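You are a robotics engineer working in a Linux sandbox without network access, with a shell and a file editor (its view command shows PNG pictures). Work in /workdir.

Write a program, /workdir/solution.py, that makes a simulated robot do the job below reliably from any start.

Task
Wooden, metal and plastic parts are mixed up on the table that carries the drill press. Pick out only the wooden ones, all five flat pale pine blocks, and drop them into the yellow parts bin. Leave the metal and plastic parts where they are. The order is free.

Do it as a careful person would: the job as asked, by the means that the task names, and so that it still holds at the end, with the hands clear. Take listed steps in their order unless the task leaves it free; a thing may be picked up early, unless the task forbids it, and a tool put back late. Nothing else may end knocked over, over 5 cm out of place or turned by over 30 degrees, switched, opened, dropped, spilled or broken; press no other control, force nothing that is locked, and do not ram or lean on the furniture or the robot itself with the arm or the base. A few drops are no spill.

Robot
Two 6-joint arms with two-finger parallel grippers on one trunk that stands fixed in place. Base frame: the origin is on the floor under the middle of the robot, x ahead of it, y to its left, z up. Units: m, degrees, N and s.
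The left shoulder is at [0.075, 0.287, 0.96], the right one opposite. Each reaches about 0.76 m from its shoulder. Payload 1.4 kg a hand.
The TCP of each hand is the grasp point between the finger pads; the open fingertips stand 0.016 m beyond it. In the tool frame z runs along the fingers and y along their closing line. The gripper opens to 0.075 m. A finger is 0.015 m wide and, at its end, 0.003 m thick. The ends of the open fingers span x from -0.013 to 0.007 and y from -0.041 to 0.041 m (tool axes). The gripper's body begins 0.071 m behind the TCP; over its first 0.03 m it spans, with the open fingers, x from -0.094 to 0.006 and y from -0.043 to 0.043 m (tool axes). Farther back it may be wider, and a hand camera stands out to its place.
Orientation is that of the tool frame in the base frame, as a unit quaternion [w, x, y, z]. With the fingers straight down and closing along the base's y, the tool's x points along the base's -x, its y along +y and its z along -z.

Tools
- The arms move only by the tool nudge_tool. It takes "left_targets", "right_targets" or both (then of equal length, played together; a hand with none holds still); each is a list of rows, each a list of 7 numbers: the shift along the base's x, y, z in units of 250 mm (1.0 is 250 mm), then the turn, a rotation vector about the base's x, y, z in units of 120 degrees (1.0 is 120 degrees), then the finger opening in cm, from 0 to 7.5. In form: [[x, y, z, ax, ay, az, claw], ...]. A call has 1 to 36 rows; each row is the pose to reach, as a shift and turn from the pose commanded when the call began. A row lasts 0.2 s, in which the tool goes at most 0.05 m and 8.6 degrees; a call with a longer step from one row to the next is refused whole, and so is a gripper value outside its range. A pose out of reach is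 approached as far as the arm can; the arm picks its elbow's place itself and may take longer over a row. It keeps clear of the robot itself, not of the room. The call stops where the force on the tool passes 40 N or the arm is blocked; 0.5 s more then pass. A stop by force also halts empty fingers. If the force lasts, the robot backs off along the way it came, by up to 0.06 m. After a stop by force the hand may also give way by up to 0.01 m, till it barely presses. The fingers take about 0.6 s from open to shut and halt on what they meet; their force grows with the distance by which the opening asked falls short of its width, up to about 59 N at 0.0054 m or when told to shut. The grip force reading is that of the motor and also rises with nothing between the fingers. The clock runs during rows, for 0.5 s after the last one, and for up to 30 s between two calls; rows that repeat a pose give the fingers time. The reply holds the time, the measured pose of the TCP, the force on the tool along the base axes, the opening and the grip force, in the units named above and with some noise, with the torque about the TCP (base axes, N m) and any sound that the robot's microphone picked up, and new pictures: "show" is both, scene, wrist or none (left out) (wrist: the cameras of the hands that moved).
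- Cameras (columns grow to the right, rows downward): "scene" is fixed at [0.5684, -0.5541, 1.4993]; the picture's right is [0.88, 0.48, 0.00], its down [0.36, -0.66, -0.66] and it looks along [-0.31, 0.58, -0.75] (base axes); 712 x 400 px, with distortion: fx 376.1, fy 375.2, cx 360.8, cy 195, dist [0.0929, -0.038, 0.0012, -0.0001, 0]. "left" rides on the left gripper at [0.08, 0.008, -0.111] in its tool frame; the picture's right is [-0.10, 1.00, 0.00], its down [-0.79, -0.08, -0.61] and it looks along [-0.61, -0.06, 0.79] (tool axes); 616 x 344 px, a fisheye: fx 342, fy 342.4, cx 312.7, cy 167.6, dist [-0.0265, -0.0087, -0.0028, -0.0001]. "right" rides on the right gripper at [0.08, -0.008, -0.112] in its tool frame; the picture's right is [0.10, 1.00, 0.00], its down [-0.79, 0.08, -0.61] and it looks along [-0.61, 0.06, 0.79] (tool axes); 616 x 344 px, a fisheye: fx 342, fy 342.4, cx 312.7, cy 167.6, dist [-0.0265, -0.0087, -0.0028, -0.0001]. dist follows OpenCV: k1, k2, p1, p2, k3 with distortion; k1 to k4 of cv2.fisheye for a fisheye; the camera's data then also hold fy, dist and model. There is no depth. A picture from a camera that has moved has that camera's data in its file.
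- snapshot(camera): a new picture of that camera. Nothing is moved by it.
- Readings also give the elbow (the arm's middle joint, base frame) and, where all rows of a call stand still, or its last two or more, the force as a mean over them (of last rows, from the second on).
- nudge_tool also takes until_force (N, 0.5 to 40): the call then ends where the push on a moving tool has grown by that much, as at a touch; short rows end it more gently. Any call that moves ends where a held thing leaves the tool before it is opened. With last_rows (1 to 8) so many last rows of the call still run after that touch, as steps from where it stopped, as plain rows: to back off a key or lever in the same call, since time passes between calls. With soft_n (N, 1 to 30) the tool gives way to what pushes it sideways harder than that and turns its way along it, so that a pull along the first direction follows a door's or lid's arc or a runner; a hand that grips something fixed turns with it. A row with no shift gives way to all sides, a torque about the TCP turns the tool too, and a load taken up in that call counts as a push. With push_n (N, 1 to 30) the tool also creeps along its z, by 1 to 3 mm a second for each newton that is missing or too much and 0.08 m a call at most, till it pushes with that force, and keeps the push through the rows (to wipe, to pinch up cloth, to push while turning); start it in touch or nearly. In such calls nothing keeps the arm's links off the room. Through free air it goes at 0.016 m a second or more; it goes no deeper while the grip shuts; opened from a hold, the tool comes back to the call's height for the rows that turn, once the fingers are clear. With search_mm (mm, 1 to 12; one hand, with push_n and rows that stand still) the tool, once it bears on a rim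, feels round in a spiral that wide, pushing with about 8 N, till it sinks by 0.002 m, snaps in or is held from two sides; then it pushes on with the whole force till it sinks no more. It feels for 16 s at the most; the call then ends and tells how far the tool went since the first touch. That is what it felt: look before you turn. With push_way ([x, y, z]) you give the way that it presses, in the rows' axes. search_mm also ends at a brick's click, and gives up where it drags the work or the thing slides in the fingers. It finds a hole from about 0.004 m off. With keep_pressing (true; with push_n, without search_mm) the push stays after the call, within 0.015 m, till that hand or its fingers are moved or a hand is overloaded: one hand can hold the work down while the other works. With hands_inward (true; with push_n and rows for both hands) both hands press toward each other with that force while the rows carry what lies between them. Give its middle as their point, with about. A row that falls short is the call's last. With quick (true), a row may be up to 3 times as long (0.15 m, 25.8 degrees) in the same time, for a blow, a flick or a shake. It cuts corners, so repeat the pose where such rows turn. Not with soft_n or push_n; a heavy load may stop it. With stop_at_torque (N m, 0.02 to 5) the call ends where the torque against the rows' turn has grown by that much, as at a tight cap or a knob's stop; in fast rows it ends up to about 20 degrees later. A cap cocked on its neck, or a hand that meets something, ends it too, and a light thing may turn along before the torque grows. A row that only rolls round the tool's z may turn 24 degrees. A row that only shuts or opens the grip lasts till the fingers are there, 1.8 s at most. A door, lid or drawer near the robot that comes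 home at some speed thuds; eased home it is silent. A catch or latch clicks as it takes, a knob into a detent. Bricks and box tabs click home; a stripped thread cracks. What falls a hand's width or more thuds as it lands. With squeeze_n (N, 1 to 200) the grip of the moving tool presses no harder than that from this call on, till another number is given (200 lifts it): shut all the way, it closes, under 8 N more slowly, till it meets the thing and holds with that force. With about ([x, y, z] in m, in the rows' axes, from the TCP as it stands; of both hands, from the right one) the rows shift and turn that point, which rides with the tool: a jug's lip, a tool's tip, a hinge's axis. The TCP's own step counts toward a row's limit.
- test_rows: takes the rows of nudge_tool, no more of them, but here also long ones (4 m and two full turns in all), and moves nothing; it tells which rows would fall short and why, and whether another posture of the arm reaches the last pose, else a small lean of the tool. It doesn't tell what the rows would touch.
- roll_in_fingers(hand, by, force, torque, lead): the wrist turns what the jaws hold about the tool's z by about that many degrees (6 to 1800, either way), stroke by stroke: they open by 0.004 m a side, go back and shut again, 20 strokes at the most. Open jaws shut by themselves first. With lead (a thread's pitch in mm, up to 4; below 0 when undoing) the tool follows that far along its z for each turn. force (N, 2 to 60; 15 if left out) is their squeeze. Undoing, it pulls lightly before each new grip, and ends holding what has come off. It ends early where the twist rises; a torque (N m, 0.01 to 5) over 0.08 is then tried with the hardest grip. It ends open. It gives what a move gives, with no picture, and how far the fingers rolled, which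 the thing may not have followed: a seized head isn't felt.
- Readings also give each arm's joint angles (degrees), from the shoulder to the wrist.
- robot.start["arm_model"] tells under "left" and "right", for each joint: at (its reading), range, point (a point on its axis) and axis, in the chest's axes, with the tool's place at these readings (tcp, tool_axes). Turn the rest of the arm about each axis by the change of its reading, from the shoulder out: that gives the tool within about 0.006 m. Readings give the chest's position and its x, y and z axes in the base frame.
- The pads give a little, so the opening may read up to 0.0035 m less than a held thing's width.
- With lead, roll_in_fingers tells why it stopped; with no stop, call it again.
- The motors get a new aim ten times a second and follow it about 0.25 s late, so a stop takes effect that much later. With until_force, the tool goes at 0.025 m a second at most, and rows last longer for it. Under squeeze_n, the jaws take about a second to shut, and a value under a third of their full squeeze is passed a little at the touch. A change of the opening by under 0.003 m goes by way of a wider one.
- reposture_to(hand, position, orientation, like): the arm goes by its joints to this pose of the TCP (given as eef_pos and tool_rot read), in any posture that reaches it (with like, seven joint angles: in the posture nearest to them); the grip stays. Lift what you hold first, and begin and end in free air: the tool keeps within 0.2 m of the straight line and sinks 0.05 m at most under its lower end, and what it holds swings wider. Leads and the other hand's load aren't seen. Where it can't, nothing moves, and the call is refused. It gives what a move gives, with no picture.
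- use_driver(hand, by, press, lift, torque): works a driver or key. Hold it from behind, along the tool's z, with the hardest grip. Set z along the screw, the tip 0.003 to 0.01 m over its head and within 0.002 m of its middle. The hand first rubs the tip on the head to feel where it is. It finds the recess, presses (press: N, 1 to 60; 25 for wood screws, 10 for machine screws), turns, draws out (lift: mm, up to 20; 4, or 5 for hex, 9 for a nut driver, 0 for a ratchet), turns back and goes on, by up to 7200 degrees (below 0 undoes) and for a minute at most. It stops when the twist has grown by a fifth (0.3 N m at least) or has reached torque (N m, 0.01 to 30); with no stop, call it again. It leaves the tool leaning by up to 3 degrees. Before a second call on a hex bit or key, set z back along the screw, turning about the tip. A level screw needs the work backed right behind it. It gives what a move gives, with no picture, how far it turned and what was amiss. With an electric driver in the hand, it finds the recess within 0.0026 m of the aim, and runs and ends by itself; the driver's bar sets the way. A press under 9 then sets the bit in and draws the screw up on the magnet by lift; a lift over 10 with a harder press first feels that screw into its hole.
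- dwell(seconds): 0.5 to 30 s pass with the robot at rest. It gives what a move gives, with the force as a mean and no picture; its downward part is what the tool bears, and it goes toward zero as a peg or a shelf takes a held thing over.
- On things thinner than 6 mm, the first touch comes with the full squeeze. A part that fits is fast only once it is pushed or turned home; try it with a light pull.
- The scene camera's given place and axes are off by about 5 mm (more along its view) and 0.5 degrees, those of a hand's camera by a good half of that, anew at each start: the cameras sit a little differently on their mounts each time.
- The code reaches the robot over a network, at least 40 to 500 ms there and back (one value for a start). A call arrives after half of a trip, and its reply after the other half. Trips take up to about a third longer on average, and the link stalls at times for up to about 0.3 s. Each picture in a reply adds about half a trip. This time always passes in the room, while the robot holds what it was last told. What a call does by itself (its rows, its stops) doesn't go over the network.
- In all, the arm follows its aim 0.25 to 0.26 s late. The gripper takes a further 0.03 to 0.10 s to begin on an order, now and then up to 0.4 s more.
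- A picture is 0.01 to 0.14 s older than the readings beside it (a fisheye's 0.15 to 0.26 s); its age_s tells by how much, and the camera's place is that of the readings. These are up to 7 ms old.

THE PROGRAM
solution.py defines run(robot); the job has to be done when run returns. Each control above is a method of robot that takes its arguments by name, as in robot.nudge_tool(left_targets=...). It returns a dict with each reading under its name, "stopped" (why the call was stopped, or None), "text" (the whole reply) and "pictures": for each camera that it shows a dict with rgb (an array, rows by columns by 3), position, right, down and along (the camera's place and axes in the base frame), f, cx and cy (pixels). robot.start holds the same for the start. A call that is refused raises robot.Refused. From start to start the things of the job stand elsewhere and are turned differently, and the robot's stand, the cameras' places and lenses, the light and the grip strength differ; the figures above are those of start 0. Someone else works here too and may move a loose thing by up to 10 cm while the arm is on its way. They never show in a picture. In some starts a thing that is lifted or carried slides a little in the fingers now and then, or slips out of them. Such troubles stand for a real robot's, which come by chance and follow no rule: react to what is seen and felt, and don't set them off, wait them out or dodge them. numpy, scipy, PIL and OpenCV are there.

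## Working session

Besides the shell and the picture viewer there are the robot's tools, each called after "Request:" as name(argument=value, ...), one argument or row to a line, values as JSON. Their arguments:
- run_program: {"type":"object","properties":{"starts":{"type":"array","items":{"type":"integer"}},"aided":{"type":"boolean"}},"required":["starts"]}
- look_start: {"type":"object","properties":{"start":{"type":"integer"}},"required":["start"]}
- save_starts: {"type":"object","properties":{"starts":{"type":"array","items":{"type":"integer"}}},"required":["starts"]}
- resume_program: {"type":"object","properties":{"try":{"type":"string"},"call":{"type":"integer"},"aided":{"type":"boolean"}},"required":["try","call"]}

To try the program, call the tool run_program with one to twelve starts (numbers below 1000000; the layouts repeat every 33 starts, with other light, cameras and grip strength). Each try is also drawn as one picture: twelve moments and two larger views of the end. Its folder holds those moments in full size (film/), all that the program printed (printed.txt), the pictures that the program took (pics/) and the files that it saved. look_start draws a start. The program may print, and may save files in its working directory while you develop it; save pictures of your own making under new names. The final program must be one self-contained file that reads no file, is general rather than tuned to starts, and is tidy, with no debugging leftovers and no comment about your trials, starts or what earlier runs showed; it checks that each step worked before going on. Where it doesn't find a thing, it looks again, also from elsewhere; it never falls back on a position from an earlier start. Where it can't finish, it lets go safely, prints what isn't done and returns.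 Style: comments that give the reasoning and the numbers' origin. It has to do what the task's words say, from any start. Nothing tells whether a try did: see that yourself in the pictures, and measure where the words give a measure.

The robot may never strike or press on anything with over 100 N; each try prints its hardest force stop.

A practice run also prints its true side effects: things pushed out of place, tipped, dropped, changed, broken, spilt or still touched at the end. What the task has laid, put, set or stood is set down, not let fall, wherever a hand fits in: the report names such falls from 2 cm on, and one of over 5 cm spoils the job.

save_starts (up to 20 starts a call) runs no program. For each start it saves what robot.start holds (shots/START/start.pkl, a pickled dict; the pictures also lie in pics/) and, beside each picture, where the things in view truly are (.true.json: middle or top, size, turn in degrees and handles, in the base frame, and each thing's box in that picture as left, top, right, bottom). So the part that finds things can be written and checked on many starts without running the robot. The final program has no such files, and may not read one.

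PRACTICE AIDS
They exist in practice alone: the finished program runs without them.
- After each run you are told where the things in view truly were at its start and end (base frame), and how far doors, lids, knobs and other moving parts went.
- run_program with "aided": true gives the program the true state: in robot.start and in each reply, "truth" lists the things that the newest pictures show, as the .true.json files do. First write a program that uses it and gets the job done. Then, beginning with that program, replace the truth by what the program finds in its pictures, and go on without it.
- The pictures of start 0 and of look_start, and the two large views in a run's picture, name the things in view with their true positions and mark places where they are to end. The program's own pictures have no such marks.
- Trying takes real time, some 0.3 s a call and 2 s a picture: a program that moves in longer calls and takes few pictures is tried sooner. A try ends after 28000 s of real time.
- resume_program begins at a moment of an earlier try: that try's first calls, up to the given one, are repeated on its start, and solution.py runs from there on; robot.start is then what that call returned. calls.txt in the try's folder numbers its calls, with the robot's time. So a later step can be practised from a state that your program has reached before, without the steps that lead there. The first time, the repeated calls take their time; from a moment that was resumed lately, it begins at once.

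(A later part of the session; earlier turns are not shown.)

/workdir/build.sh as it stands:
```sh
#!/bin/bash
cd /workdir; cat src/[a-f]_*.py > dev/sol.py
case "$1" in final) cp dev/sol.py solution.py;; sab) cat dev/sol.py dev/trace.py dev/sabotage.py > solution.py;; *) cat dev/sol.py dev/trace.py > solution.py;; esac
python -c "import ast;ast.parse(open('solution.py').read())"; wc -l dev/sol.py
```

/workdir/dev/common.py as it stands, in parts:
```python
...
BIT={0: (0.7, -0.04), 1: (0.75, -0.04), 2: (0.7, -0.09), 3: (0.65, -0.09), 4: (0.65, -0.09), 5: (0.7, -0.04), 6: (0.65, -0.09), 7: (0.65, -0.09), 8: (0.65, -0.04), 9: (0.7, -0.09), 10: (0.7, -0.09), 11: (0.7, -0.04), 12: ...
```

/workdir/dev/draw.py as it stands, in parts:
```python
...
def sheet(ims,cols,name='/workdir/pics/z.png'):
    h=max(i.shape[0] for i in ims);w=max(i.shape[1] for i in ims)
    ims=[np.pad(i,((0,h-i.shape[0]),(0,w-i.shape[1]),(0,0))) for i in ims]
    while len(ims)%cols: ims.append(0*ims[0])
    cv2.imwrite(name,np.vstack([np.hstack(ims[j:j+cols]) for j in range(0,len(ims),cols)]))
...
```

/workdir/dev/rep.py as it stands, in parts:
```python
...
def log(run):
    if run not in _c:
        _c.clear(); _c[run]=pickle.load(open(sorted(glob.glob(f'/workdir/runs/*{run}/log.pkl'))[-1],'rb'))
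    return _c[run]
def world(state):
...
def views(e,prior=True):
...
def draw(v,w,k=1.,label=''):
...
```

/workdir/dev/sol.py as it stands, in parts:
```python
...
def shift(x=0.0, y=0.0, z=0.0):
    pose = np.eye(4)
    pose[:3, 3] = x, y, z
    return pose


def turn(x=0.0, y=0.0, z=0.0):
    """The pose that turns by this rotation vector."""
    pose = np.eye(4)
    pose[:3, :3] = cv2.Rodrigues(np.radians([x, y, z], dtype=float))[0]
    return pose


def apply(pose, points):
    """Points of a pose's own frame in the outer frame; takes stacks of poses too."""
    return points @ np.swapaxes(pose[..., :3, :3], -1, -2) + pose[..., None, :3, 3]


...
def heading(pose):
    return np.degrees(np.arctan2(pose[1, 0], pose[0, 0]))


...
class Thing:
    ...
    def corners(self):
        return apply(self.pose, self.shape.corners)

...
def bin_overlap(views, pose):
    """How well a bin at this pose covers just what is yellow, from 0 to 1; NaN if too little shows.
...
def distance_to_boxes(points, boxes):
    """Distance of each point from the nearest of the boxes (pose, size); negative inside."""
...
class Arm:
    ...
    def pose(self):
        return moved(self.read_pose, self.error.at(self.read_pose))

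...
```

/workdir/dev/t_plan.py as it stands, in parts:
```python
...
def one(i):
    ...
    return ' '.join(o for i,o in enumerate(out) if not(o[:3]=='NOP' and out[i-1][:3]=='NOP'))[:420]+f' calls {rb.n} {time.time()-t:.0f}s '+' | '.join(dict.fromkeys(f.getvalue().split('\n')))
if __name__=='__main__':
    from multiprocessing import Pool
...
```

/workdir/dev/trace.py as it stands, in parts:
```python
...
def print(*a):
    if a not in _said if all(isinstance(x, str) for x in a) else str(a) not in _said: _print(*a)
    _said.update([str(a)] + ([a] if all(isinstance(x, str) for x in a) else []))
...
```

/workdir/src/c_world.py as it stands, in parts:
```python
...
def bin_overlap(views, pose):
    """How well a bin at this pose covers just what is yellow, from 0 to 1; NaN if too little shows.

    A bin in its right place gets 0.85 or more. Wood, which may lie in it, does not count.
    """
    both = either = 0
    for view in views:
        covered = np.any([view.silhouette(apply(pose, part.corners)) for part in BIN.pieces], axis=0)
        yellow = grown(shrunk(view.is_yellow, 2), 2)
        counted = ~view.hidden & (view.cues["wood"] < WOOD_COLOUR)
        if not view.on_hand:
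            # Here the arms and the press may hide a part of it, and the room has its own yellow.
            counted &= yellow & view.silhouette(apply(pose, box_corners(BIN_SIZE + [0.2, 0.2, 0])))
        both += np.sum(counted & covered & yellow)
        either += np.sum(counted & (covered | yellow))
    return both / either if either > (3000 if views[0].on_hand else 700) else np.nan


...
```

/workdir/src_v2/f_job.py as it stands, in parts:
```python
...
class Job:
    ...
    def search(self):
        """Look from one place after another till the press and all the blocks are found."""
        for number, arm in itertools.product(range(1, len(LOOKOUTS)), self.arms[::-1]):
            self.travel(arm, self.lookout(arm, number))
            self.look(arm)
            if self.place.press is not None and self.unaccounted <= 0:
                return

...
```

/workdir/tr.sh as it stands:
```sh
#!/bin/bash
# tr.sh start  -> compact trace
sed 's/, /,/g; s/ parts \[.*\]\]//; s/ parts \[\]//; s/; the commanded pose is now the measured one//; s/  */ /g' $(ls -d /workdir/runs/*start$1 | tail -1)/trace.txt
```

Request:
run_program(
  starts=[107,108,110,111,112,113,116,117,118,132,134,135],
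)

```text
start 107: the program ran to its end; ended at 383 s after 262 calls; force stops 0; side effects: none; picture: runs/016_start107/film.png
truly, at the start (base frame, m): pine blank middle [0.297, -0.227, 0.709], turned 11.0 degrees; parts bin middle [0.346, 0.191, 0.745], turned -80.0 degrees; pine blank middle [0.35, 0.02, 0.709], turned 93.0 degrees; pine blank middle [0.381, -0.108, 0.709], turned -82.0 degrees; pine blank middle [0.462, -0.222, 0.709], turned 19.0 degrees; pine blank middle [0.458, 0.034, 0.709], turned -120.0 degrees; sprocket middle [0.28, -0.13, 0.707], turned 90.0 degrees; battery connector middle [0.28, -0.03, 0.708], turned 90.0 degrees; wheel hub middle [0.57, -0.21, 0.709], turned 90.0 degrees; drill bit middle [0.65, -0.04, 1.209], turned to 0.0 degrees (shut 0.0, open 360.0)
truly, at the end (base frame, m): pine blank middle [0.397, 0.201, 0.751], turned 9.0 degrees; parts bin middle [0.345, 0.191, 0.745], turned -80.0 degrees; pine blank middle [0.401, 0.2, 0.713], turned -171.0 degrees; pine blank middle [0.397, 0.201, 0.732], turned 9.0 degrees; pine blank middle [0.302, 0.185, 0.732], turned 11.0 degrees; pine blank middle [0.304, 0.184, 0.713], turned 10.0 degrees; drill press plug middle [0.34, 0.555, 0.772], turned 0.0 degrees; drill press cord middle [0.479, 0.405, 0.706]; sprocket middle [0.28, -0.13, 0.707], turned 90.0 degrees; belt sander plug middle [0.58, 0.555, 0.772], turned 0.0 degrees
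truly, parts that move: drill bit turns from 0 (shut) to 360 (open) degrees: 0 at the start, 0 to 0 on the way, 0 at the end
Setback: a block is no longer where it was.
Done: all five blocks are in the bin.
cpu 33 looks 48

start 108: the program ran to its end; ended at 361 s after 271 calls; force stops 0; side effects: none; picture: runs/016_start108/film.png
truly, at the start (base frame, m): pine blank middle [0.4, -0.274, 0.709], turned 90.0 degrees; parts bin middle [0.41, 0.083, 0.745], turned -88.0 degrees; pine blank middle [0.4, -0.074, 0.709], turned 93.0 degrees; pine blank middle [0.4, -0.174, 0.709], turned 85.0 degrees; pine blank middle [0.523, -0.233, 0.709], turned -71.0 degrees; pine blank middle [0.483, -0.088, 0.709], turned 97.0 degrees; battery connector middle [0.33, -0.124, 0.708], turned 90.0 degrees; sprocket middle [0.33, -0.224, 0.707], turned 90.0 degrees
truly, at the end (base frame, m): pine blank middle [0.358, 0.085, 0.74], turned -178.0 degrees; parts bin middle [0.41, 0.083, 0.745], turned -88.0 degrees; pine blank middle [0.458, 0.089, 0.713], turned -177.0 degrees; pine blank middle [0.467, 0.088, 0.732], turned -178.0 degrees; pine blank middle [0.462, 0.089, 0.751], turned 2.0 degrees; pine blank middle [0.368, 0.081, 0.723], turned 2.0 degrees; drill press plug middle [0.39, 0.505, 0.772], turned 0.0 degrees; sprocket middle [0.33, -0.224, 0.707], turned 90.0 degrees; drill press cord middle [0.529, 0.355, 0.706]; battery connector middle [0.33, -0.124, 0.708], turned 90.0 degrees; belt sander plug middle [0.63, 0.505, 0.772], turned 0.0 degrees
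truly, parts that move: drill bit turns from 0 (shut) to 360 (open) degrees: 0 at the start, 0 to 0 on the way, 0 at the end
Done: all five blocks are in the bin.
cpu 34 looks 45

start 110: the program ran to its end; ended at 345 s after 229 calls; force stops 0; side effects: none; picture: runs/016_start110/film.png
truly, at the start (base frame, m): pine blank middle [0.417, -0.248, 0.709], turned 166.0 degrees; parts bin middle [0.428, 0.155, 0.745], turned 97.0 degrees; pine blank middle [0.427, 0.0, 0.709], turned 93.0 degrees; pine blank middle [0.427, -0.1, 0.709], turned 85.0 degrees; pine blank middle [0.533, -0.207, 0.709], turned -130.0 degrees; pine blank middle [0.527, -0.013, 0.709], turned 163.0 degrees; sprocket middle [0.357, -0.15, 0.707], turned 90.0 degrees; battery connector middle [0.357, -0.05, 0.708], turned 90.0 degrees; wheel hub middle [0.647, -0.23, 0.709], turned 90.0 degrees
truly, at the end (base frame, m): pine blank middle [0.379, 0.151, 0.751], turned -173.0 degrees; parts bin middle [0.428, 0.155, 0.745], turned 97.0 degrees; pine blank middle [0.469, 0.161, 0.732], turned -173.0 degrees; drill press plug middle [0.39, 0.555, 0.772], turned 0.0 degrees; sprocket middle [0.357, -0.15, 0.707], turned 90.0 degrees; drill press cord middle [0.529, 0.405, 0.706]; belt sander plug middle [0.63, 0.555, 0.772], turned 0.0 degrees
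Done: all five blocks are in the bin.
cpu 26 looks 39

start 111: the program ran to its end; ended at 398 s after 267 calls; force stops 0; side effects: none; picture: runs/016_start111/film.png
truly, at the start (base frame, m): pine blank middle [0.433, -0.235, 0.709], turned 168.0 degrees; parts bin middle [0.451, 0.16, 0.745], turned 79.0 degrees; pine blank middle [0.375, 0.004, 0.709], turned -167.0 degrees; pine blank middle [0.4, -0.128, 0.709], turned 85.0 degrees; pine blank middle [0.549, -0.162, 0.709], turned 124.0 degrees; pine blank middle [0.51, -0.039, 0.709], turned 123.0 degrees; sprocket middle [0.33, -0.178, 0.707], turned 90.0 degrees; battery connector middle [0.33, -0.078, 0.708], turned 90.0 degrees; wheel hub middle [0.62, -0.258, 0.709], turned 90.0 degrees
truly, at the end (base frame, m): pine blank middle [0.497, 0.152, 0.732], turned 169.0 degrees; parts bin middle [0.452, 0.16, 0.745], turned 79.0 degrees; pine blank middle [0.493, 0.153, 0.713], turned 169.0 degrees; pine blank middle [0.401, 0.17, 0.751], turned 169.0 degrees; pine blank middle [0.403, 0.171, 0.732], turned 169.0 degrees; drill press plug middle [0.39, 0.555, 0.772], turned 0.0 degrees; sprocket middle [0.33, -0.178, 0.707], turned 90.0 degrees; drill press cord middle [0.529, 0.405, 0.706]; battery connector middle [0.33, -0.078, 0.708], turned 90.0 degrees; belt sander plug middle [0.63, 0.555, 0.772], turned 0.0 degrees
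Done: all five blocks are in the bin.
cpu 29 looks 44

start 112: the program ran to its end; ended at 397 s after 279 calls; force stops 0; side effects: none; picture: runs/016_start112/film.png
truly, at the start (base frame, m): pine blank middle [0.4, -0.224, 0.709], turned 90.0 degrees; parts bin middle [0.439, 0.175, 0.745], turned 70.0 degrees; pine blank middle [0.418, -0.011, 0.709], turned 98.0 degrees; pine blank middle [0.4, -0.124, 0.709], turned 85.0 degrees; pine blank middle [0.497, -0.181, 0.709], turned 178.0 degrees; pine blank middle [0.526, -0.028, 0.709], turned -118.0 degrees; sprocket middle [0.33, -0.174, 0.707], turned 90.0 degrees; battery connector middle [0.33, -0.074, 0.708], turned 90.0 degrees; wheel hub middle [0.62, -0.254, 0.709], turned 90.0 degrees
truly, at the end (base frame, m): pine blank middle [0.481, 0.159, 0.732], turned 160.0 degrees; parts bin middle [0.439, 0.175, 0.745], turned 70.0 degrees; pine blank middle [0.39, 0.192, 0.732], turned 161.0 degrees; pine blank middle [0.391, 0.194, 0.751], turned 164.0 degrees; drill press plug middle [0.39, 0.555, 0.772], turned 0.0 degrees; drill press cord middle [0.529, 0.405, 0.706]; sprocket middle [0.33, -0.174, 0.707], turned 90.0 degrees; belt sander plug middle [0.63, 0.555, 0.772], turned 0.0 degrees; battery connector middle [0.33, -0.074, 0.708], turned 90.0 degrees
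Setback: stopped in row 7 (right hand): the held thing left the tool; the commanded pose is now the measured one.
Done: all five blocks are in the bin.
cpu 35 looks 47

start 113: the program ran to its end; ended at 358 s after 259 calls; force stops 0; side effects: none; picture: runs/016_start113/film.png
truly, at the start (base frame, m): pine blank middle [0.472, -0.227, 0.709], turned -36.0 degrees; parts bin middle [0.44, 0.182, 0.745], turned 90.0 degrees; pine blank middle [0.384, 0.059, 0.709], turned -168.0 degrees; pine blank middle [0.4, -0.078, 0.709], turned 85.0 degrees; pine blank middle [0.51, -0.128, 0.709], turned 180.0 degrees; pine blank middle [0.501, -0.032, 0.709], turned -142.0 degrees; battery connector middle [0.33, -0.028, 0.708], turned 90.0 degrees; sprocket middle [0.33, -0.128, 0.707], turned 90.0 degrees
truly, at the end (base frame, m): pine blank middle [0.391, 0.185, 0.751], turned 0.0 degrees; parts bin middle [0.44, 0.182, 0.745], turned 90.0 degrees; pine blank middle [0.393, 0.184, 0.732], turned 180.0 degrees; pine blank middle [0.484, 0.184, 0.732], turned 180.0 degrees; drill press plug middle [0.39, 0.555, 0.772], turned 0.0 degrees; sprocket middle [0.33, -0.128, 0.707], turned 90.0 degrees; drill press cord middle [0.529, 0.405, 0.706]; belt sander plug middle [0.63, 0.555, 0.772], turned 0.0 degrees
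truly, parts that move: drill bit turns from 0 (shut) to 360 (open) degrees: 0 at the start, 0 to 0 on the way, 0 at the end
Done: all five blocks are in the bin.
cpu 29 looks 43

start 116: the program ran to its end; ended at 317 s after 231 calls; force stops 0; side effects: none; picture: runs/016_start116/film.png
truly, at the start (base frame, m): pine blank middle [0.4, -0.222, 0.709], turned 90.0 degrees; parts bin middle [0.398, 0.161, 0.745], turned 80.0 degrees; pine blank middle [0.344, 0.01, 0.709], turned -20.0 degrees; pine blank middle [0.4, -0.122, 0.709], turned 85.0 degrees; pine blank middle [0.49, -0.229, 0.709], turned -103.0 degrees; pine blank middle [0.509, -0.013, 0.709], turned -176.0 degrees; battery connector middle [0.33, -0.072, 0.708], turned 90.0 degrees; sprocket middle [0.33, -0.172, 0.707], turned 90.0 degrees; wheel hub middle [0.62, -0.252, 0.709], turned 90.0 degrees
truly, at the end (base frame, m): pine blank middle [0.445, 0.153, 0.741], turned 169.0 degrees; parts bin middle [0.398, 0.161, 0.745], turned 80.0 degrees; pine blank middle [0.355, 0.168, 0.732], turned 171.0 degrees; pine blank middle [0.338, 0.173, 0.751], turned -10.0 degrees; pine blank middle [0.44, 0.158, 0.713], turned 170.0 degrees; drill press plug middle [0.39, 0.555, 0.772], turned 0.0 degrees; sprocket middle [0.33, -0.172, 0.707], turned 90.0 degrees; drill press cord middle [0.529, 0.405, 0.706]; battery connector middle [0.33, -0.072, 0.708], turned 90.0 degrees; belt sander plug middle [0.63, 0.555, 0.772], turned 0.0 degrees
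Done: all five blocks are in the bin.
cpu 25 looks 39

start 117: the program ran to its end; ended at 346 s after 259 calls; force stops 0; side effects: none; picture: runs/016_start117/film.png
truly, at the start (base frame, m): pine blank middle [0.38, -0.29, 0.709], turned 9.0 degrees; parts bin middle [0.443, 0.112, 0.745], turned 84.0 degrees; pine blank middle [0.4, -0.037, 0.709], turned 93.0 degrees; pine blank middle [0.415, -0.17, 0.709], turned -86.0 degrees; pine blank middle [0.545, -0.265, 0.709], turned 88.0 degrees; pine blank middle [0.511, -0.036, 0.709], turned -36.0 degrees; sprocket middle [0.33, -0.187, 0.707], turned 90.0 degrees; battery connector middle [0.33, -0.087, 0.708], turned 90.0 degrees
truly, at the end (base frame, m): pine blank middle [0.451, 0.127, 0.732], turned -9.0 degrees; parts bin middle [0.406, 0.133, 0.745], turned 81.0 degrees; pine blank middle [0.353, 0.143, 0.713], turned 171.0 degrees; pine blank middle [0.442, 0.129, 0.713], turned -8.0 degrees; pine blank middle [0.346, 0.144, 0.751], turned 170.0 degrees; pine blank middle [0.357, 0.142, 0.732], turned -9.0 degrees; drill press plug middle [0.39, 0.505, 0.772], turned 0.0 degrees; sprocket middle [0.33, -0.187, 0.707], turned 90.0 degrees; drill press cord middle [0.529, 0.355, 0.706]; belt sander plug middle [0.63, 0.505, 0.772], turned 0.0 degrees; battery connector middle [0.33, -0.087, 0.708], turned 90.0 degrees
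Done: all five blocks are in the bin.
cpu 29 looks 41

start 118: the program ran to its end; ended at 380 s after 264 calls; force stops 0; side effects: none; picture: runs/016_start118/film.png
truly, at the start (base frame, m): pine blank middle [0.388, -0.25, 0.709], turned -8.0 degrees; parts bin middle [0.408, 0.167, 0.745], turned -81.0 degrees; pine blank middle [0.346, 0.024, 0.709], turned 3.0 degrees; pine blank middle [0.458, -0.134, 0.709], turned -92.0 degrees; pine blank middle [0.538, -0.17, 0.709], turned -88.0 degrees; pine blank middle [0.519, 0.022, 0.709], turned -163.0 degrees; sprocket middle [0.33, -0.172, 0.707], turned 90.0 degrees; battery connector middle [0.33, -0.072, 0.708], turned 90.0 degrees
truly, at the end (base frame, m): pine blank middle [0.456, 0.18, 0.751], turned 9.0 degrees; parts bin middle [0.407, 0.167, 0.745], turned -81.0 degrees; pine blank middle [0.367, 0.164, 0.713], turned 8.0 degrees; pine blank middle [0.463, 0.177, 0.732], turned 11.0 degrees; pine blank middle [0.367, 0.161, 0.732], turned 9.0 degrees; pine blank middle [0.463, 0.173, 0.713], turned -176.0 degrees; drill press plug middle [0.39, 0.555, 0.772], turned 0.0 degrees; sprocket middle [0.33, -0.172, 0.707], turned 90.0 degrees; drill press cord middle [0.529, 0.405, 0.706]; belt sander plug middle [0.63, 0.555, 0.772], turned 0.0 degrees; battery connector middle [0.33, -0.072, 0.708], turned 90.0 degrees
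Setback: a block is no longer where it was.
Done: all five blocks are in the bin.
cpu 37 looks 48

start 132: the program ran to its end; ended at 298 s after 242 calls; force stops 0; side effects: none; picture: runs/016_start132/film.png
truly, at the start (base frame, m): pine blank middle [0.346, -0.241, 0.709], turned 172.0 degrees; parts bin middle [0.44, 0.186, 0.745], turned 90.0 degrees; pine blank middle [0.447, 0.049, 0.709], turned -44.0 degrees; pine blank middle [0.4, -0.074, 0.709], turned 85.0 degrees; pine blank middle [0.5, -0.219, 0.709], turned 79.0 degrees; pine blank middle [0.504, -0.074, 0.709], turned 9.0 degrees; sprocket middle [0.33, -0.124, 0.707], turned 90.0 degrees; battery connector middle [0.33, -0.024, 0.708], turned 90.0 degrees; wheel hub middle [0.62, -0.204, 0.709], turned 90.0 degrees
truly, at the end (base frame, m): pine blank middle [0.392, 0.186, 0.751], turned 180.0 degrees; parts bin middle [0.44, 0.186, 0.745], turned 90.0 degrees; pine blank middle [0.485, 0.183, 0.723], turned -180.0 degrees; pine blank middle [0.489, 0.183, 0.742], turned 180.0 degrees; pine blank middle [0.379, 0.185, 0.732], turned 1.0 degrees; drill press plug middle [0.39, 0.555, 0.772], turned 0.0 degrees; drill press cord middle [0.529, 0.405, 0.706]; sprocket middle [0.33, -0.124, 0.707], turned 90.0 degrees; belt sander plug middle [0.63, 0.555, 0.772], turned 0.0 degrees
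Done: all five blocks are in the bin.
cpu 26 looks 40

start 134: the program ran to its end; ended at 362 s after 255 calls; force stops 0; side effects: none; picture: runs/016_start134/film.png
truly, at the start (base frame, m): pine blank middle [0.357, -0.263, 0.709], turned 24.0 degrees; parts bin middle [0.44, 0.14, 0.745], turned 90.0 degrees; pine blank middle [0.429, 0.001, 0.709], turned 93.0 degrees; pine blank middle [0.4, -0.12, 0.709], turned 85.0 degrees; pine blank middle [0.488, -0.19, 0.709], turned -96.0 degrees; pine blank middle [0.533, -0.071, 0.709], turned 66.0 degrees; battery connector middle [0.33, -0.07, 0.708], turned 90.0 degrees; sprocket middle [0.33, -0.17, 0.707], turned 90.0 degrees
truly, at the end (base frame, m): pine blank middle [0.478, 0.141, 0.732], turned -1.0 degrees; parts bin middle [0.44, 0.14, 0.745], turned 90.0 degrees; pine blank middle [0.477, 0.138, 0.713], turned -179.0 degrees; pine blank middle [0.389, 0.142, 0.751], turned 0.0 degrees; drill press plug middle [0.39, 0.505, 0.772], turned 0.0 degrees; sprocket middle [0.33, -0.17, 0.707], turned 90.0 degrees; drill press cord middle [0.529, 0.355, 0.706]; belt sander plug middle [0.63, 0.505, 0.772], turned 0.0 degrees; battery connector middle [0.33, -0.07, 0.708], turned 90.0 degrees
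truly, parts that move: drill bit turns from 0 (shut) to 360 (open) degrees: 0 at the start, 0 to 0 on the way, 0 at the end
Done: all five blocks are in the bin.
cpu 28 looks 41

start 135: the program ran to its end; ended at 373 s after 273 calls; force stops 0; side effects: none; picture: runs/016_start135/film.png
truly, at the start (base frame, m): pine blank middle [0.426, -0.277, 0.709], turned -95.0 degrees; parts bin middle [0.39, 0.131, 0.745], turned 90.0 degrees; pine blank middle [0.329, 0.015, 0.709], turned 0.0 degrees; pine blank middle [0.35, -0.129, 0.709], turned 85.0 degrees; pine blank middle [0.456, -0.129, 0.709], turned -167.0 degrees; pine blank middle [0.457, -0.018, 0.709], turned -76.0 degrees; sprocket middle [0.28, -0.179, 0.707], turned 90.0 degrees; battery connector middle [0.28, -0.079, 0.708], turned 90.0 degrees; wheel hub middle [0.57, -0.259, 0.709], turned 90.0 degrees; drill bit middle [0.65, -0.09, 1.209], turned to 0.0 degrees (shut 0.0, open 360.0)
truly, at the end (base frame, m): pine blank middle [0.341, 0.133, 0.751], turned 0.0 degrees; parts bin middle [0.39, 0.131, 0.745], turned 90.0 degrees; pine blank middle [0.432, 0.132, 0.732], turned 180.0 degrees; pine blank middle [0.429, 0.129, 0.713], turned 3.0 degrees; pine blank middle [0.34, 0.133, 0.732], turned 1.0 degrees; drill press plug middle [0.34, 0.505, 0.772], turned 0.0 degrees; drill press cord middle [0.479, 0.355, 0.706]; sprocket middle [0.28, -0.179, 0.707], turned 90.0 degrees; belt sander plug middle [0.58, 0.505, 0.772], turned 0.0 degrees; battery connector middle [0.28, -0.079, 0.708], turned 90.0 degrees; wheel hub middle [0.57, -0.259, 0.709], turned 90.0 degrees
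truly, parts that move: drill bit turns from 0 (shut) to 360 (open) degrees: 0 at the start, 0 to 0 on the way, 0 at the end
Done: all five blocks are in the bin.
cpu 30 looks 41
```

```bash
cd /workdir && ./tr.sh 117 | grep -B22 -A14 SCENE | cut -c1-220; for s in 107 108 110 111 112 113 116 118 132 134 135; do ./tr.sh $s | grep SCENE; done
```

```text
 look 0 corr [-1.8 -3.4 -0. -0.3 -0.8 1.7] seen [(380,-291,10),(414,-169,94),(398,-36,93),(544,-262,89),(508,-34,144)] kept [] marks [(440,114,-5)]
SURVEY []
 6.9 l n22 at [267,409,978,0,0,-12] lag [-3,-1,-2] F [-3.6,-1.5,-2.8] w 0.0749 
 9.9 r n12 at [330,-200,980,25,0,-27] lag [0,0,0] F [2.3,1.4,1.7] w 0.0749 
 look 1 corr [ 0.4 -0.2 -2.1 0.2 -0. 0.5] seen [(509,-34,145),(543,-261,88),(397,-36,93)] kept [(380,-291,10),(414,-169,94)] marks [(442,114,-5),(699,29,90)]
PICK ['left',(397,-36,93)]
 14.1 r n12 at [268,-409,978,0,0,-12] lag [-2,1,-1] F [-2.2,1.1,-2.1] w 0.0749 
 18.7 l n20 at [394,7,823,-86,0,-1] lag [-1,-2,5] F [-4.2,4.6,0.8] w 0.0749 
 SCENE bin (403,133,-9) sure True
 look 2 corr [-0.1 1.4 -3. -0.1 0.2 -0.4] seen [(398,-36,93),(413,-169,94),(509,-34,145)] kept [(543,-261,88),(380,-291,10)] marks [(402,132,-8),(699,29,90)]
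 21.9 l n 8 at [396,-10,758,-87,0,0] lag [-1,2,4] F [-4.7,6.7,1.1] w 0.0749 
 look 3 corr [-0.3 0.9 -1.6 0. -0.3 0.1] seen [(398,-36,93),(509,-35,145)] kept [(413,-169,94),(543,-261,88),(380,-291,10)] marks [(402,132,-8),(699,29,90)]
 23.7 l n 2 at [397,-11,748,-87,0,0] lag [0,0,4] F [-1.6,3.2,1.5] w 0.0749 
 24.7 l n 2 at [397,-12,738,-87,0,0] lag [0,0,4] F [-5.1,5.9,1.1] w 0.0749 
 25.7 l n 2 at [397,-12,733,-87,0,0] lag [0,0,5] F [-0.9,2.3,1.0] w 0.0749 
 26.7 l n 2 at [397,-11,724,-87,0,0] lag [0,1,5] F [-3.7,3.9,2.0] w 0.0749 
 27.6 l n 2 at [397,-12,718,-87,0,0] lag [0,0,5] F [-3.7,4.0,1.1] w 0.0749 
 29.3 l n 2 at [398,-12,718,-87,0,0] lag [0,0,4] F [0.7,-0.4,0.5] w 0.0594 
 30.7 l n 4 at [395,-8,745,-87,-1,1] lag [-2,4,-10] F [4.4,-5.2,-2.9] w 0.0594 
 look 4 corr [ 0. -0.5 -1.1 -0.1 0.2 -0. ] seen [(510,-34,145)] kept [(413,-169,94),(543,-261,88),(380,-291,10)] marks [(402,133,-8),(699,29,90)] held [-23.8 0. 7.5] -2
 32.3 l n 2 at [394,-6,770,-87,-1,1] lag [-1,2,-9] F [1.9,-0.7,-2.8] w 0.0594 
STORE ['left']
 37.1 l n18 at [346,141,830,-9,0,1] lag [-3,1,-4] F [0.0,-1.3,-1.8] w 0.0594 
 SCENE bin (400,84,-178) sure False
 SCENE bin (400,84,-178) sure False
```

View /workdir/runs/016_start110/film.png

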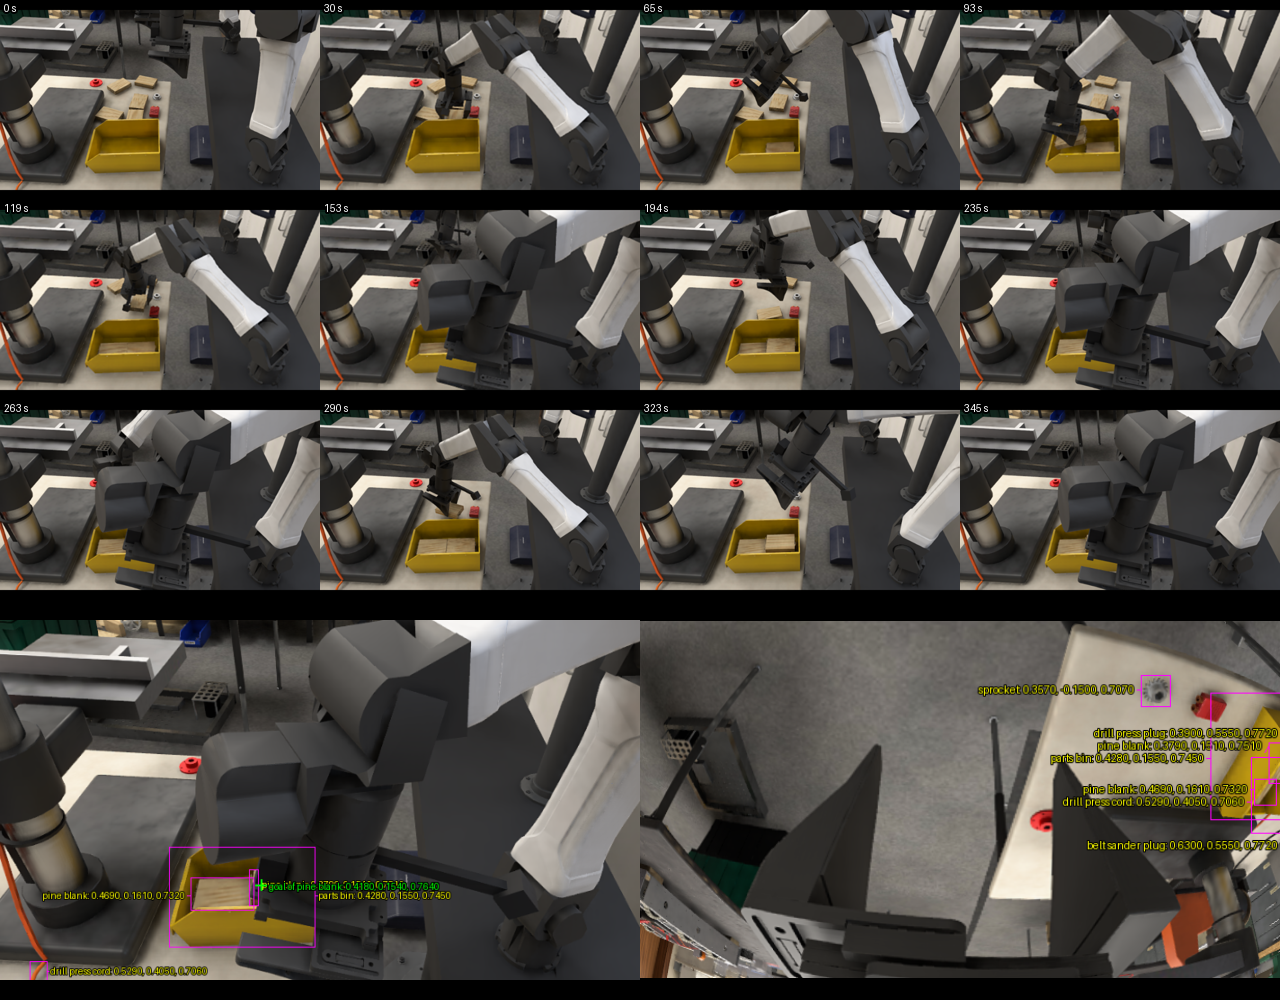

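```bash
cd /workdir && ./tr.sh 108 | grep -B4 -A3 SCENE | cut -c1-220; cd dev; cat > stats.py <<'E'
import re,sys,glob,numpy as np
for p in sorted(glob.glob(f'/workdir/runs/{sys.argv[1]}*/trace.txt')):
    L=open(p).read().split('\n');F=[];lag=[];corr=[];side=[];prev=None
    for l in L:
        m=re.search(r'at (\[.*?\]) lag (\[.*?\]) F (\[.*?\]) w ([\d.]+)',l)
        if m:
            at,lg,f=(np.array(eval(m[i])) for i in(1,2,3));w=float(m[4])
            F.append((np.linalg.norm(f).round(),l.split()[0]));lag.append((np.linalg.norm(lg).round(),l.split()[0]))
            if prev is not None and prev[1]>.074 and .05<w<.065: side.append(int(np.linalg.norm(at[:2]-prev[0][:2])))
            prev=at,w
        m=re.search(r'look (\d+) corr \[(.*?)\]',l)
        if m and int(m[1])>1: c=np.array(m[2].split(),float);corr.append((np.linalg.norm(c[:3]).round(),m[1]))
    snd=[l.split()[0]+l[l.index('{'):][:60] for l in L if '{' in l]
    print(p.split('/')[3],'F',*max(F),'lag',*max(lag),'corr',*max(corr),'shift at grip',side,snd)
E
python stats.py 016
```

```text
 30.3 l n 2 at [391,-76,726,-87,7,-13] lag [1,-1,4] F [-2.7,2.8,0.9] w 0.0597 
 31.8 l n 4 at [385,-71,752,-87,6,-12] lag [0,2,-10] F [1.9,-3.0,-2.9] w 0.0597 
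 look 4 corr [-1. -0.4 -0.9 0. 0.2 -0. ] seen [(475,-86,98),(393,-275,90)] kept [(392,-173,86),(514,-231,110)] marks [(400,84,-178),(688,28,91)] held [-2.1 -0.1 15.2] -12
 33.6 l n 2 at [382,-66,773,-87,5,-10] lag [-2,5,-14] F [0.7,-0.4,-3.0] w 0.0597 
 SCENE bin (400,84,-178) sure False
 look 5 corr [-0.5 -0.5 -0.1 0. -0. -0.1] seen [(475,-86,98),(394,-274,90)] kept [(392,-173,86),(514,-231,110)] marks [(400,84,-178),(688,28,91)] held [-1.3 -0.3 16.5] -15
 39.5 l n21 at [332,199,981,-25,0,-28] lag [2,-1,-1] F [1.9,-1.9,0.3] w 0.0597 
 SCENE bin (400,84,-178) sure False
 look 6 corr [-2.8 -1.4 4.3 -0.4 -0.2 -0.4] seen [(515,-231,109),(392,-174,86),(393,-276,90),(474,-86,98)] kept [] marks [(400,87,-178),(688,28,91)] held [ 6.3 0. 13.4] -14
STORE ['left']
 44.7 l n16 at [437,87,845,1,0,-19] lag [-1,-1,1] F [-4.1,2.2,-0.6] w 0.0597 
016_start107 F 11.0 107.9 lag 14.0 281.1 corr 9.0 43 shift at grip [1, 1, 0, 0, 1, 1, 1] []
016_start108 F 9.0 264.8 lag 19.0 232.1 corr 10.0 9 shift at grip [1, 0, 1, 1, 0, 0, 0, 1] []
016_start110 F 11.0 24.3 lag 14.0 83.1 corr 6.0 2 shift at grip [0, 1, 1, 1, 0, 0, 1] []
016_start111 F 12.0 160.4 lag 14.0 79.0 corr 11.0 12 shift at grip [2, 0, 1, 1, 1, 0, 1, 1] []
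016_start112 F 13.0 215.4 lag 32.0 267.4 corr 8.0 30 shift at grip [1, 1, 0, 1, 0, 1, 1] ["189.1{'stopped in row 7 (right hand)': 'the held thing left the t"]
016_start113 F 13.0 296.4 lag 18.0 74.4 corr 13.0 19 shift at grip [0, 0, 1, 2, 0, 1, 0] []
016_start116 F 14.0 95.7 lag 16.0 67.2 corr 8.0 15 shift at grip [1, 2, 1, 1, 1, 0, 1] []
016_start117 F 12.0 102.7 lag 37.0 114.0 corr 7.0 35 shift at grip [1, 2, 1, 1, 3, 1, 0] []
016_start118 F 12.0 276.3 lag 17.0 116.3 corr 10.0 2 shift at grip [1, 1, 1, 1, 0, 1, 0] []
016_start132 F 10.0 60.5 lag 15.0 179.6 corr 9.0 18 shift at grip [1, 2, 0, 1, 0, 1, 1] []
016_start134 F 14.0 305.4 lag 26.0 275.9 corr 11.0 2 shift at grip [1, 1, 0, 1, 1, 1, 0] []
016_start135 F 13.0 137.3 lag 28.0 149.2 corr 6.0 2 shift at grip [1, 2, 0, 2, 0, 1] []
```

```bash
cd /workdir && ./tr.sh 112 | grep -B7 -A3 " 267.4" | cut -c1-160; echo; ./tr.sh 117 | grep -B7 -A3 " 114.0" | cut -c1-160; cd dev; export OPENBLAS_NUM_THREADS=1; python - <<'E'
from rep import *
ims=[]
for k in (3,4,5):
    e=log('016_start108')[k];w=world(e['after']);V=views(e,False);print(bin_overlap(V,w.bin.pose));ims.append(draw(V[0],w,1,str(k)))
    v=V[0]
ims.append((np.dstack([v.hidden,v.is_yellow,v.cues['wood']>.12])*255).astype(np.uint8))
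sheet(ims,2)
E
```

```text
 258.3 r n 2 at [508,-53,736,140,0,15] lag [3,2,10] F [-0.7,1.1,1.5] w 0.0 
 259.1 r n 1 at [507,-53,733,140,0,15] lag [2,1,14] F [-6.1,-4.0,4.0] w 0.0 
 260.0 r n 1 at [508,-53,734,140,0,16] lag [3,1,21] F [-2.3,-0.1,4.5] w 0.0 
 261.4 r n 4 at [506,-51,733,140,-2,18] lag [17,4,20] F [4.0,3.8,2.7] w 0.0 
 263.2 r n 6 at [483,-55,733,141,-1,17] lag [24,3,19] F [4.1,3.0,1.5] w 0.0 
 264.9 r n 5 at [461,-56,733,140,0,16] lag [24,2,19] F [1.1,0.3,2.4] w 0.0 
 266.3 r n 4 at [445,-55,733,140,0,16] lag [25,2,19] F [4.5,1.7,3.0] w 0.0 
 267.4 r n 2 at [445,-55,733,140,0,16] lag [25,3,19] F [5.5,2.9,2.6] w 0.0 
 268.8 r n 4 at [443,-59,764,140,1,15] lag [-2,-4,-5] F [3.8,4.3,-3.5] w 0.0 
 271.1 r n 8 at [452,-52,825,140,1,15] lag [-1,-2,-6] F [-0.3,-0.5,-2.9] w 0.0 
 272.5 r n 2 at [452,-52,825,140,1,15] lag [-1,-2,-6] F [-0.2,-0.1,-1.4] w 0.075 

 105.9 r n 1 at [500,-47,756,140,0,0] lag [-4,-2,-6] F [2.3,1.7,-0.5] w 0.0 
 106.9 r n 2 at [505,-43,759,140,-1,0] lag [1,1,6] F [-2.1,-0.7,0.1] w 0.0 
 107.9 r n 2 at [503,-44,741,140,-1,0] lag [2,2,8] F [-1.2,-0.6,1.9] w 0.0 
 108.7 r n 1 at [504,-44,737,140,-1,0] lag [3,2,12] F [-6.1,-3.6,5.0] w 0.0 
 109.4 r n 1 at [503,-43,737,140,-1,0] lag [2,2,19] F [-5.1,-2.4,5.6] w 0.0 
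 110.6 r n 3 at [502,-44,737,140,-3,1] lag [12,7,18] F [5.0,3.0,5.1] w 0.0 
 112.2 r n 5 at [495,-47,737,140,-4,1] lag [26,13,17] F [5.0,4.1,2.4] w 0.0 
 114.0 r n 6 at [473,-59,737,140,-1,1] lag [30,13,17] F [6.5,3.1,3.3] w 0.0 
 115.4 r n 4 at [457,-66,736,140,0,1] lag [28,11,17] F [5.7,3.3,3.1] w 0.0 
 116.3 r n 2 at [457,-66,736,140,0,1] lag [26,8,17] F [7.3,2.8,3.3] w 0.0 
 117.7 r n 4 at [455,-69,766,140,1,1] lag [-2,-3,-7] F [-1.6,-1.0,-2.8] w 0.0 
nan
0.44401092469762
nan
```

View /workdir/pics/z.png

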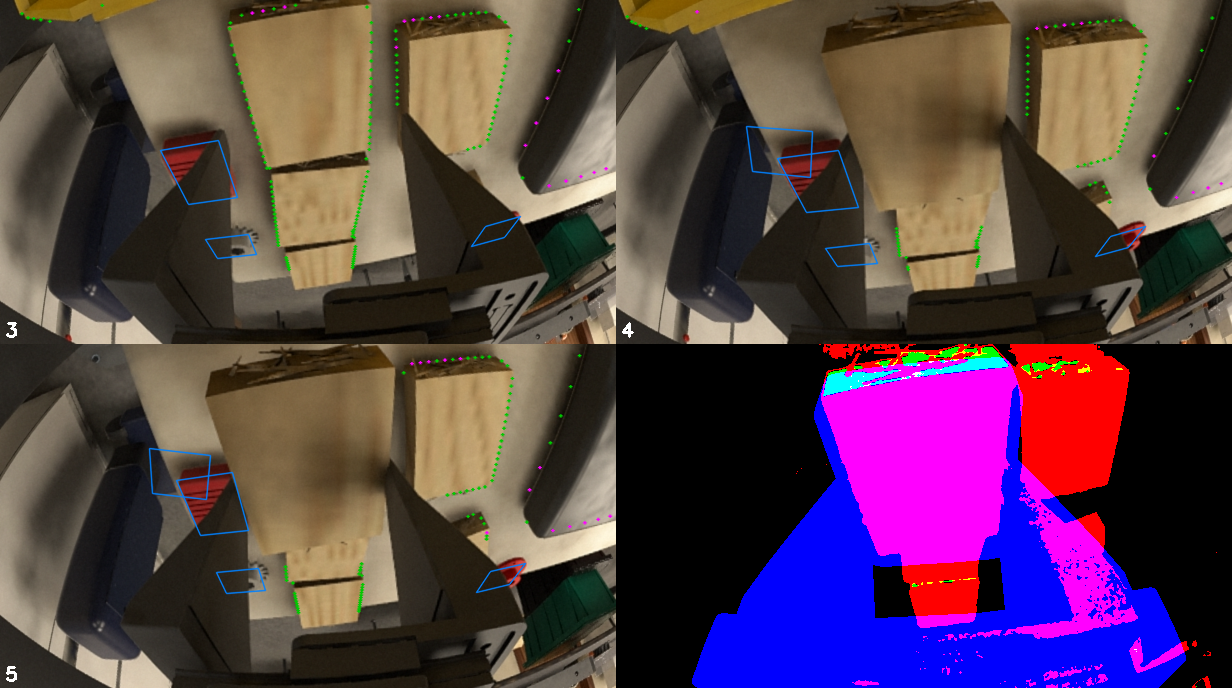

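```bash
cd /workdir/dev && export OPENBLAS_NUM_THREADS=1 && sed -i 's/3000 if views\[0\].on_hand/7000 if views[0].on_hand/' ../src/c_world.py && (cd ..; ./build.sh) && cat > t_mc.py <<'E'
"""Dry runs with a block or the bin moved at random."""
import t_plan
from t_plan import *
base=t_plan.setup
NOTE=['']
def setup(n):
    i=n%20;rng=np.random.default_rng(n);rb,j,w=base(i);bit=BIT[i]
    while True:
        t=w.bin if n//20%4==3 else w.blocks[rng.integers(5)]
        d=rng.uniform(.03,.1);a=rng.uniform(0,2*np.pi)
        p=shift(d*np.cos(a),d*np.sin(a))@t.pose@turn(z=rng.uniform(-15,15))
        s=t.shape.size;pts=apply(p,np.array([[x,y,.005-s[2]/2] for x in np.linspace(-s[0]/2,s[0]/2,15) for y in np.linspace(-s[1]/2,s[1]/2,11)]))
        boxes=w.parts+[(o.pose,o.shape.size) for o in w.things if o is not t]
        if distance_to_boxes(pts,boxes).min()>.004 and pts[:,0].min()>bit[0]-.41 and pts[:,1].min()>bit[1]-.25: break
    t.pose=p;NOTE[0]=f"{'bin' if t is w.bin else 'block'} {((p[:2,3]-bit[:2])*1e3).round()} {heading(p):.0f}"
    w.ground=np.vstack([w.ground,t.corners()[:,:2]]);NOTE[1:]=[w,bit]
    return rb,j,w
t_plan.setup=setup
def go(n):
    o=t_plan.one(n);w,bit=NOTE[1:]
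    return None if 'Done:' in o and 'Setback' not in o else f"{n} {NOTE[0]} bit {bit[:2]} left {[(((b.pose[:2,3]-bit[:2])*1e3).round().tolist(),round(heading(b.pose))) for b in w.blocks]} {o[o.index('calls'):]}"
if __name__=='__main__':
    from multiprocessing import Pool
    cv2.setNumThreads(1)
    for o in Pool(2).imap(go,[int(a) for a in sys.argv[1:]] or range(160)):
        if o: print(o[:500],flush=True)
E
timeout 570 python t_mc.py
```

```text
1799 dev/sol.py
41 block [-176.   31.] -76 bit (0.75, -0.04) left [([-176.0, 31.0], -76)] calls 148 7s Not done: 4 of the blocks are in the bin, 1 still on the table, and 0 could not be found. | 
50 block [-171.   59.] 84 bit (0.7, -0.09) left [([-171.0, 59.0], 84)] calls 168 6s Not done: 4 of the blocks are in the bin, 1 still on the table, and 0 could not be found. | 
59 block [-213.  106.] -172 bit (0.7, -0.04) left [([-312.0, -210.0], -8), ([-242.0, -94.0], -91), ([-162.0, -130.0], -88)] calls 22 2s Setback: there is no free path. |   File "/workdir/dev/sol.py", line 1591, in find_again |     if self.place.has_fallen_into_bin(self.look(self.filler), pose) and self.unaccounted > 0: |        ~~~~~~~~~~~~~~~~~~~~~~~~~~~~~~^^^^^^^^^^^^^^^^^^^^^^^^^^^^^^ |   File "/workdir/dev/sol.py", line 821, in has_fallen_into_bin |     new = view.cues["wood"] > WOOD_COLOUR 
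```

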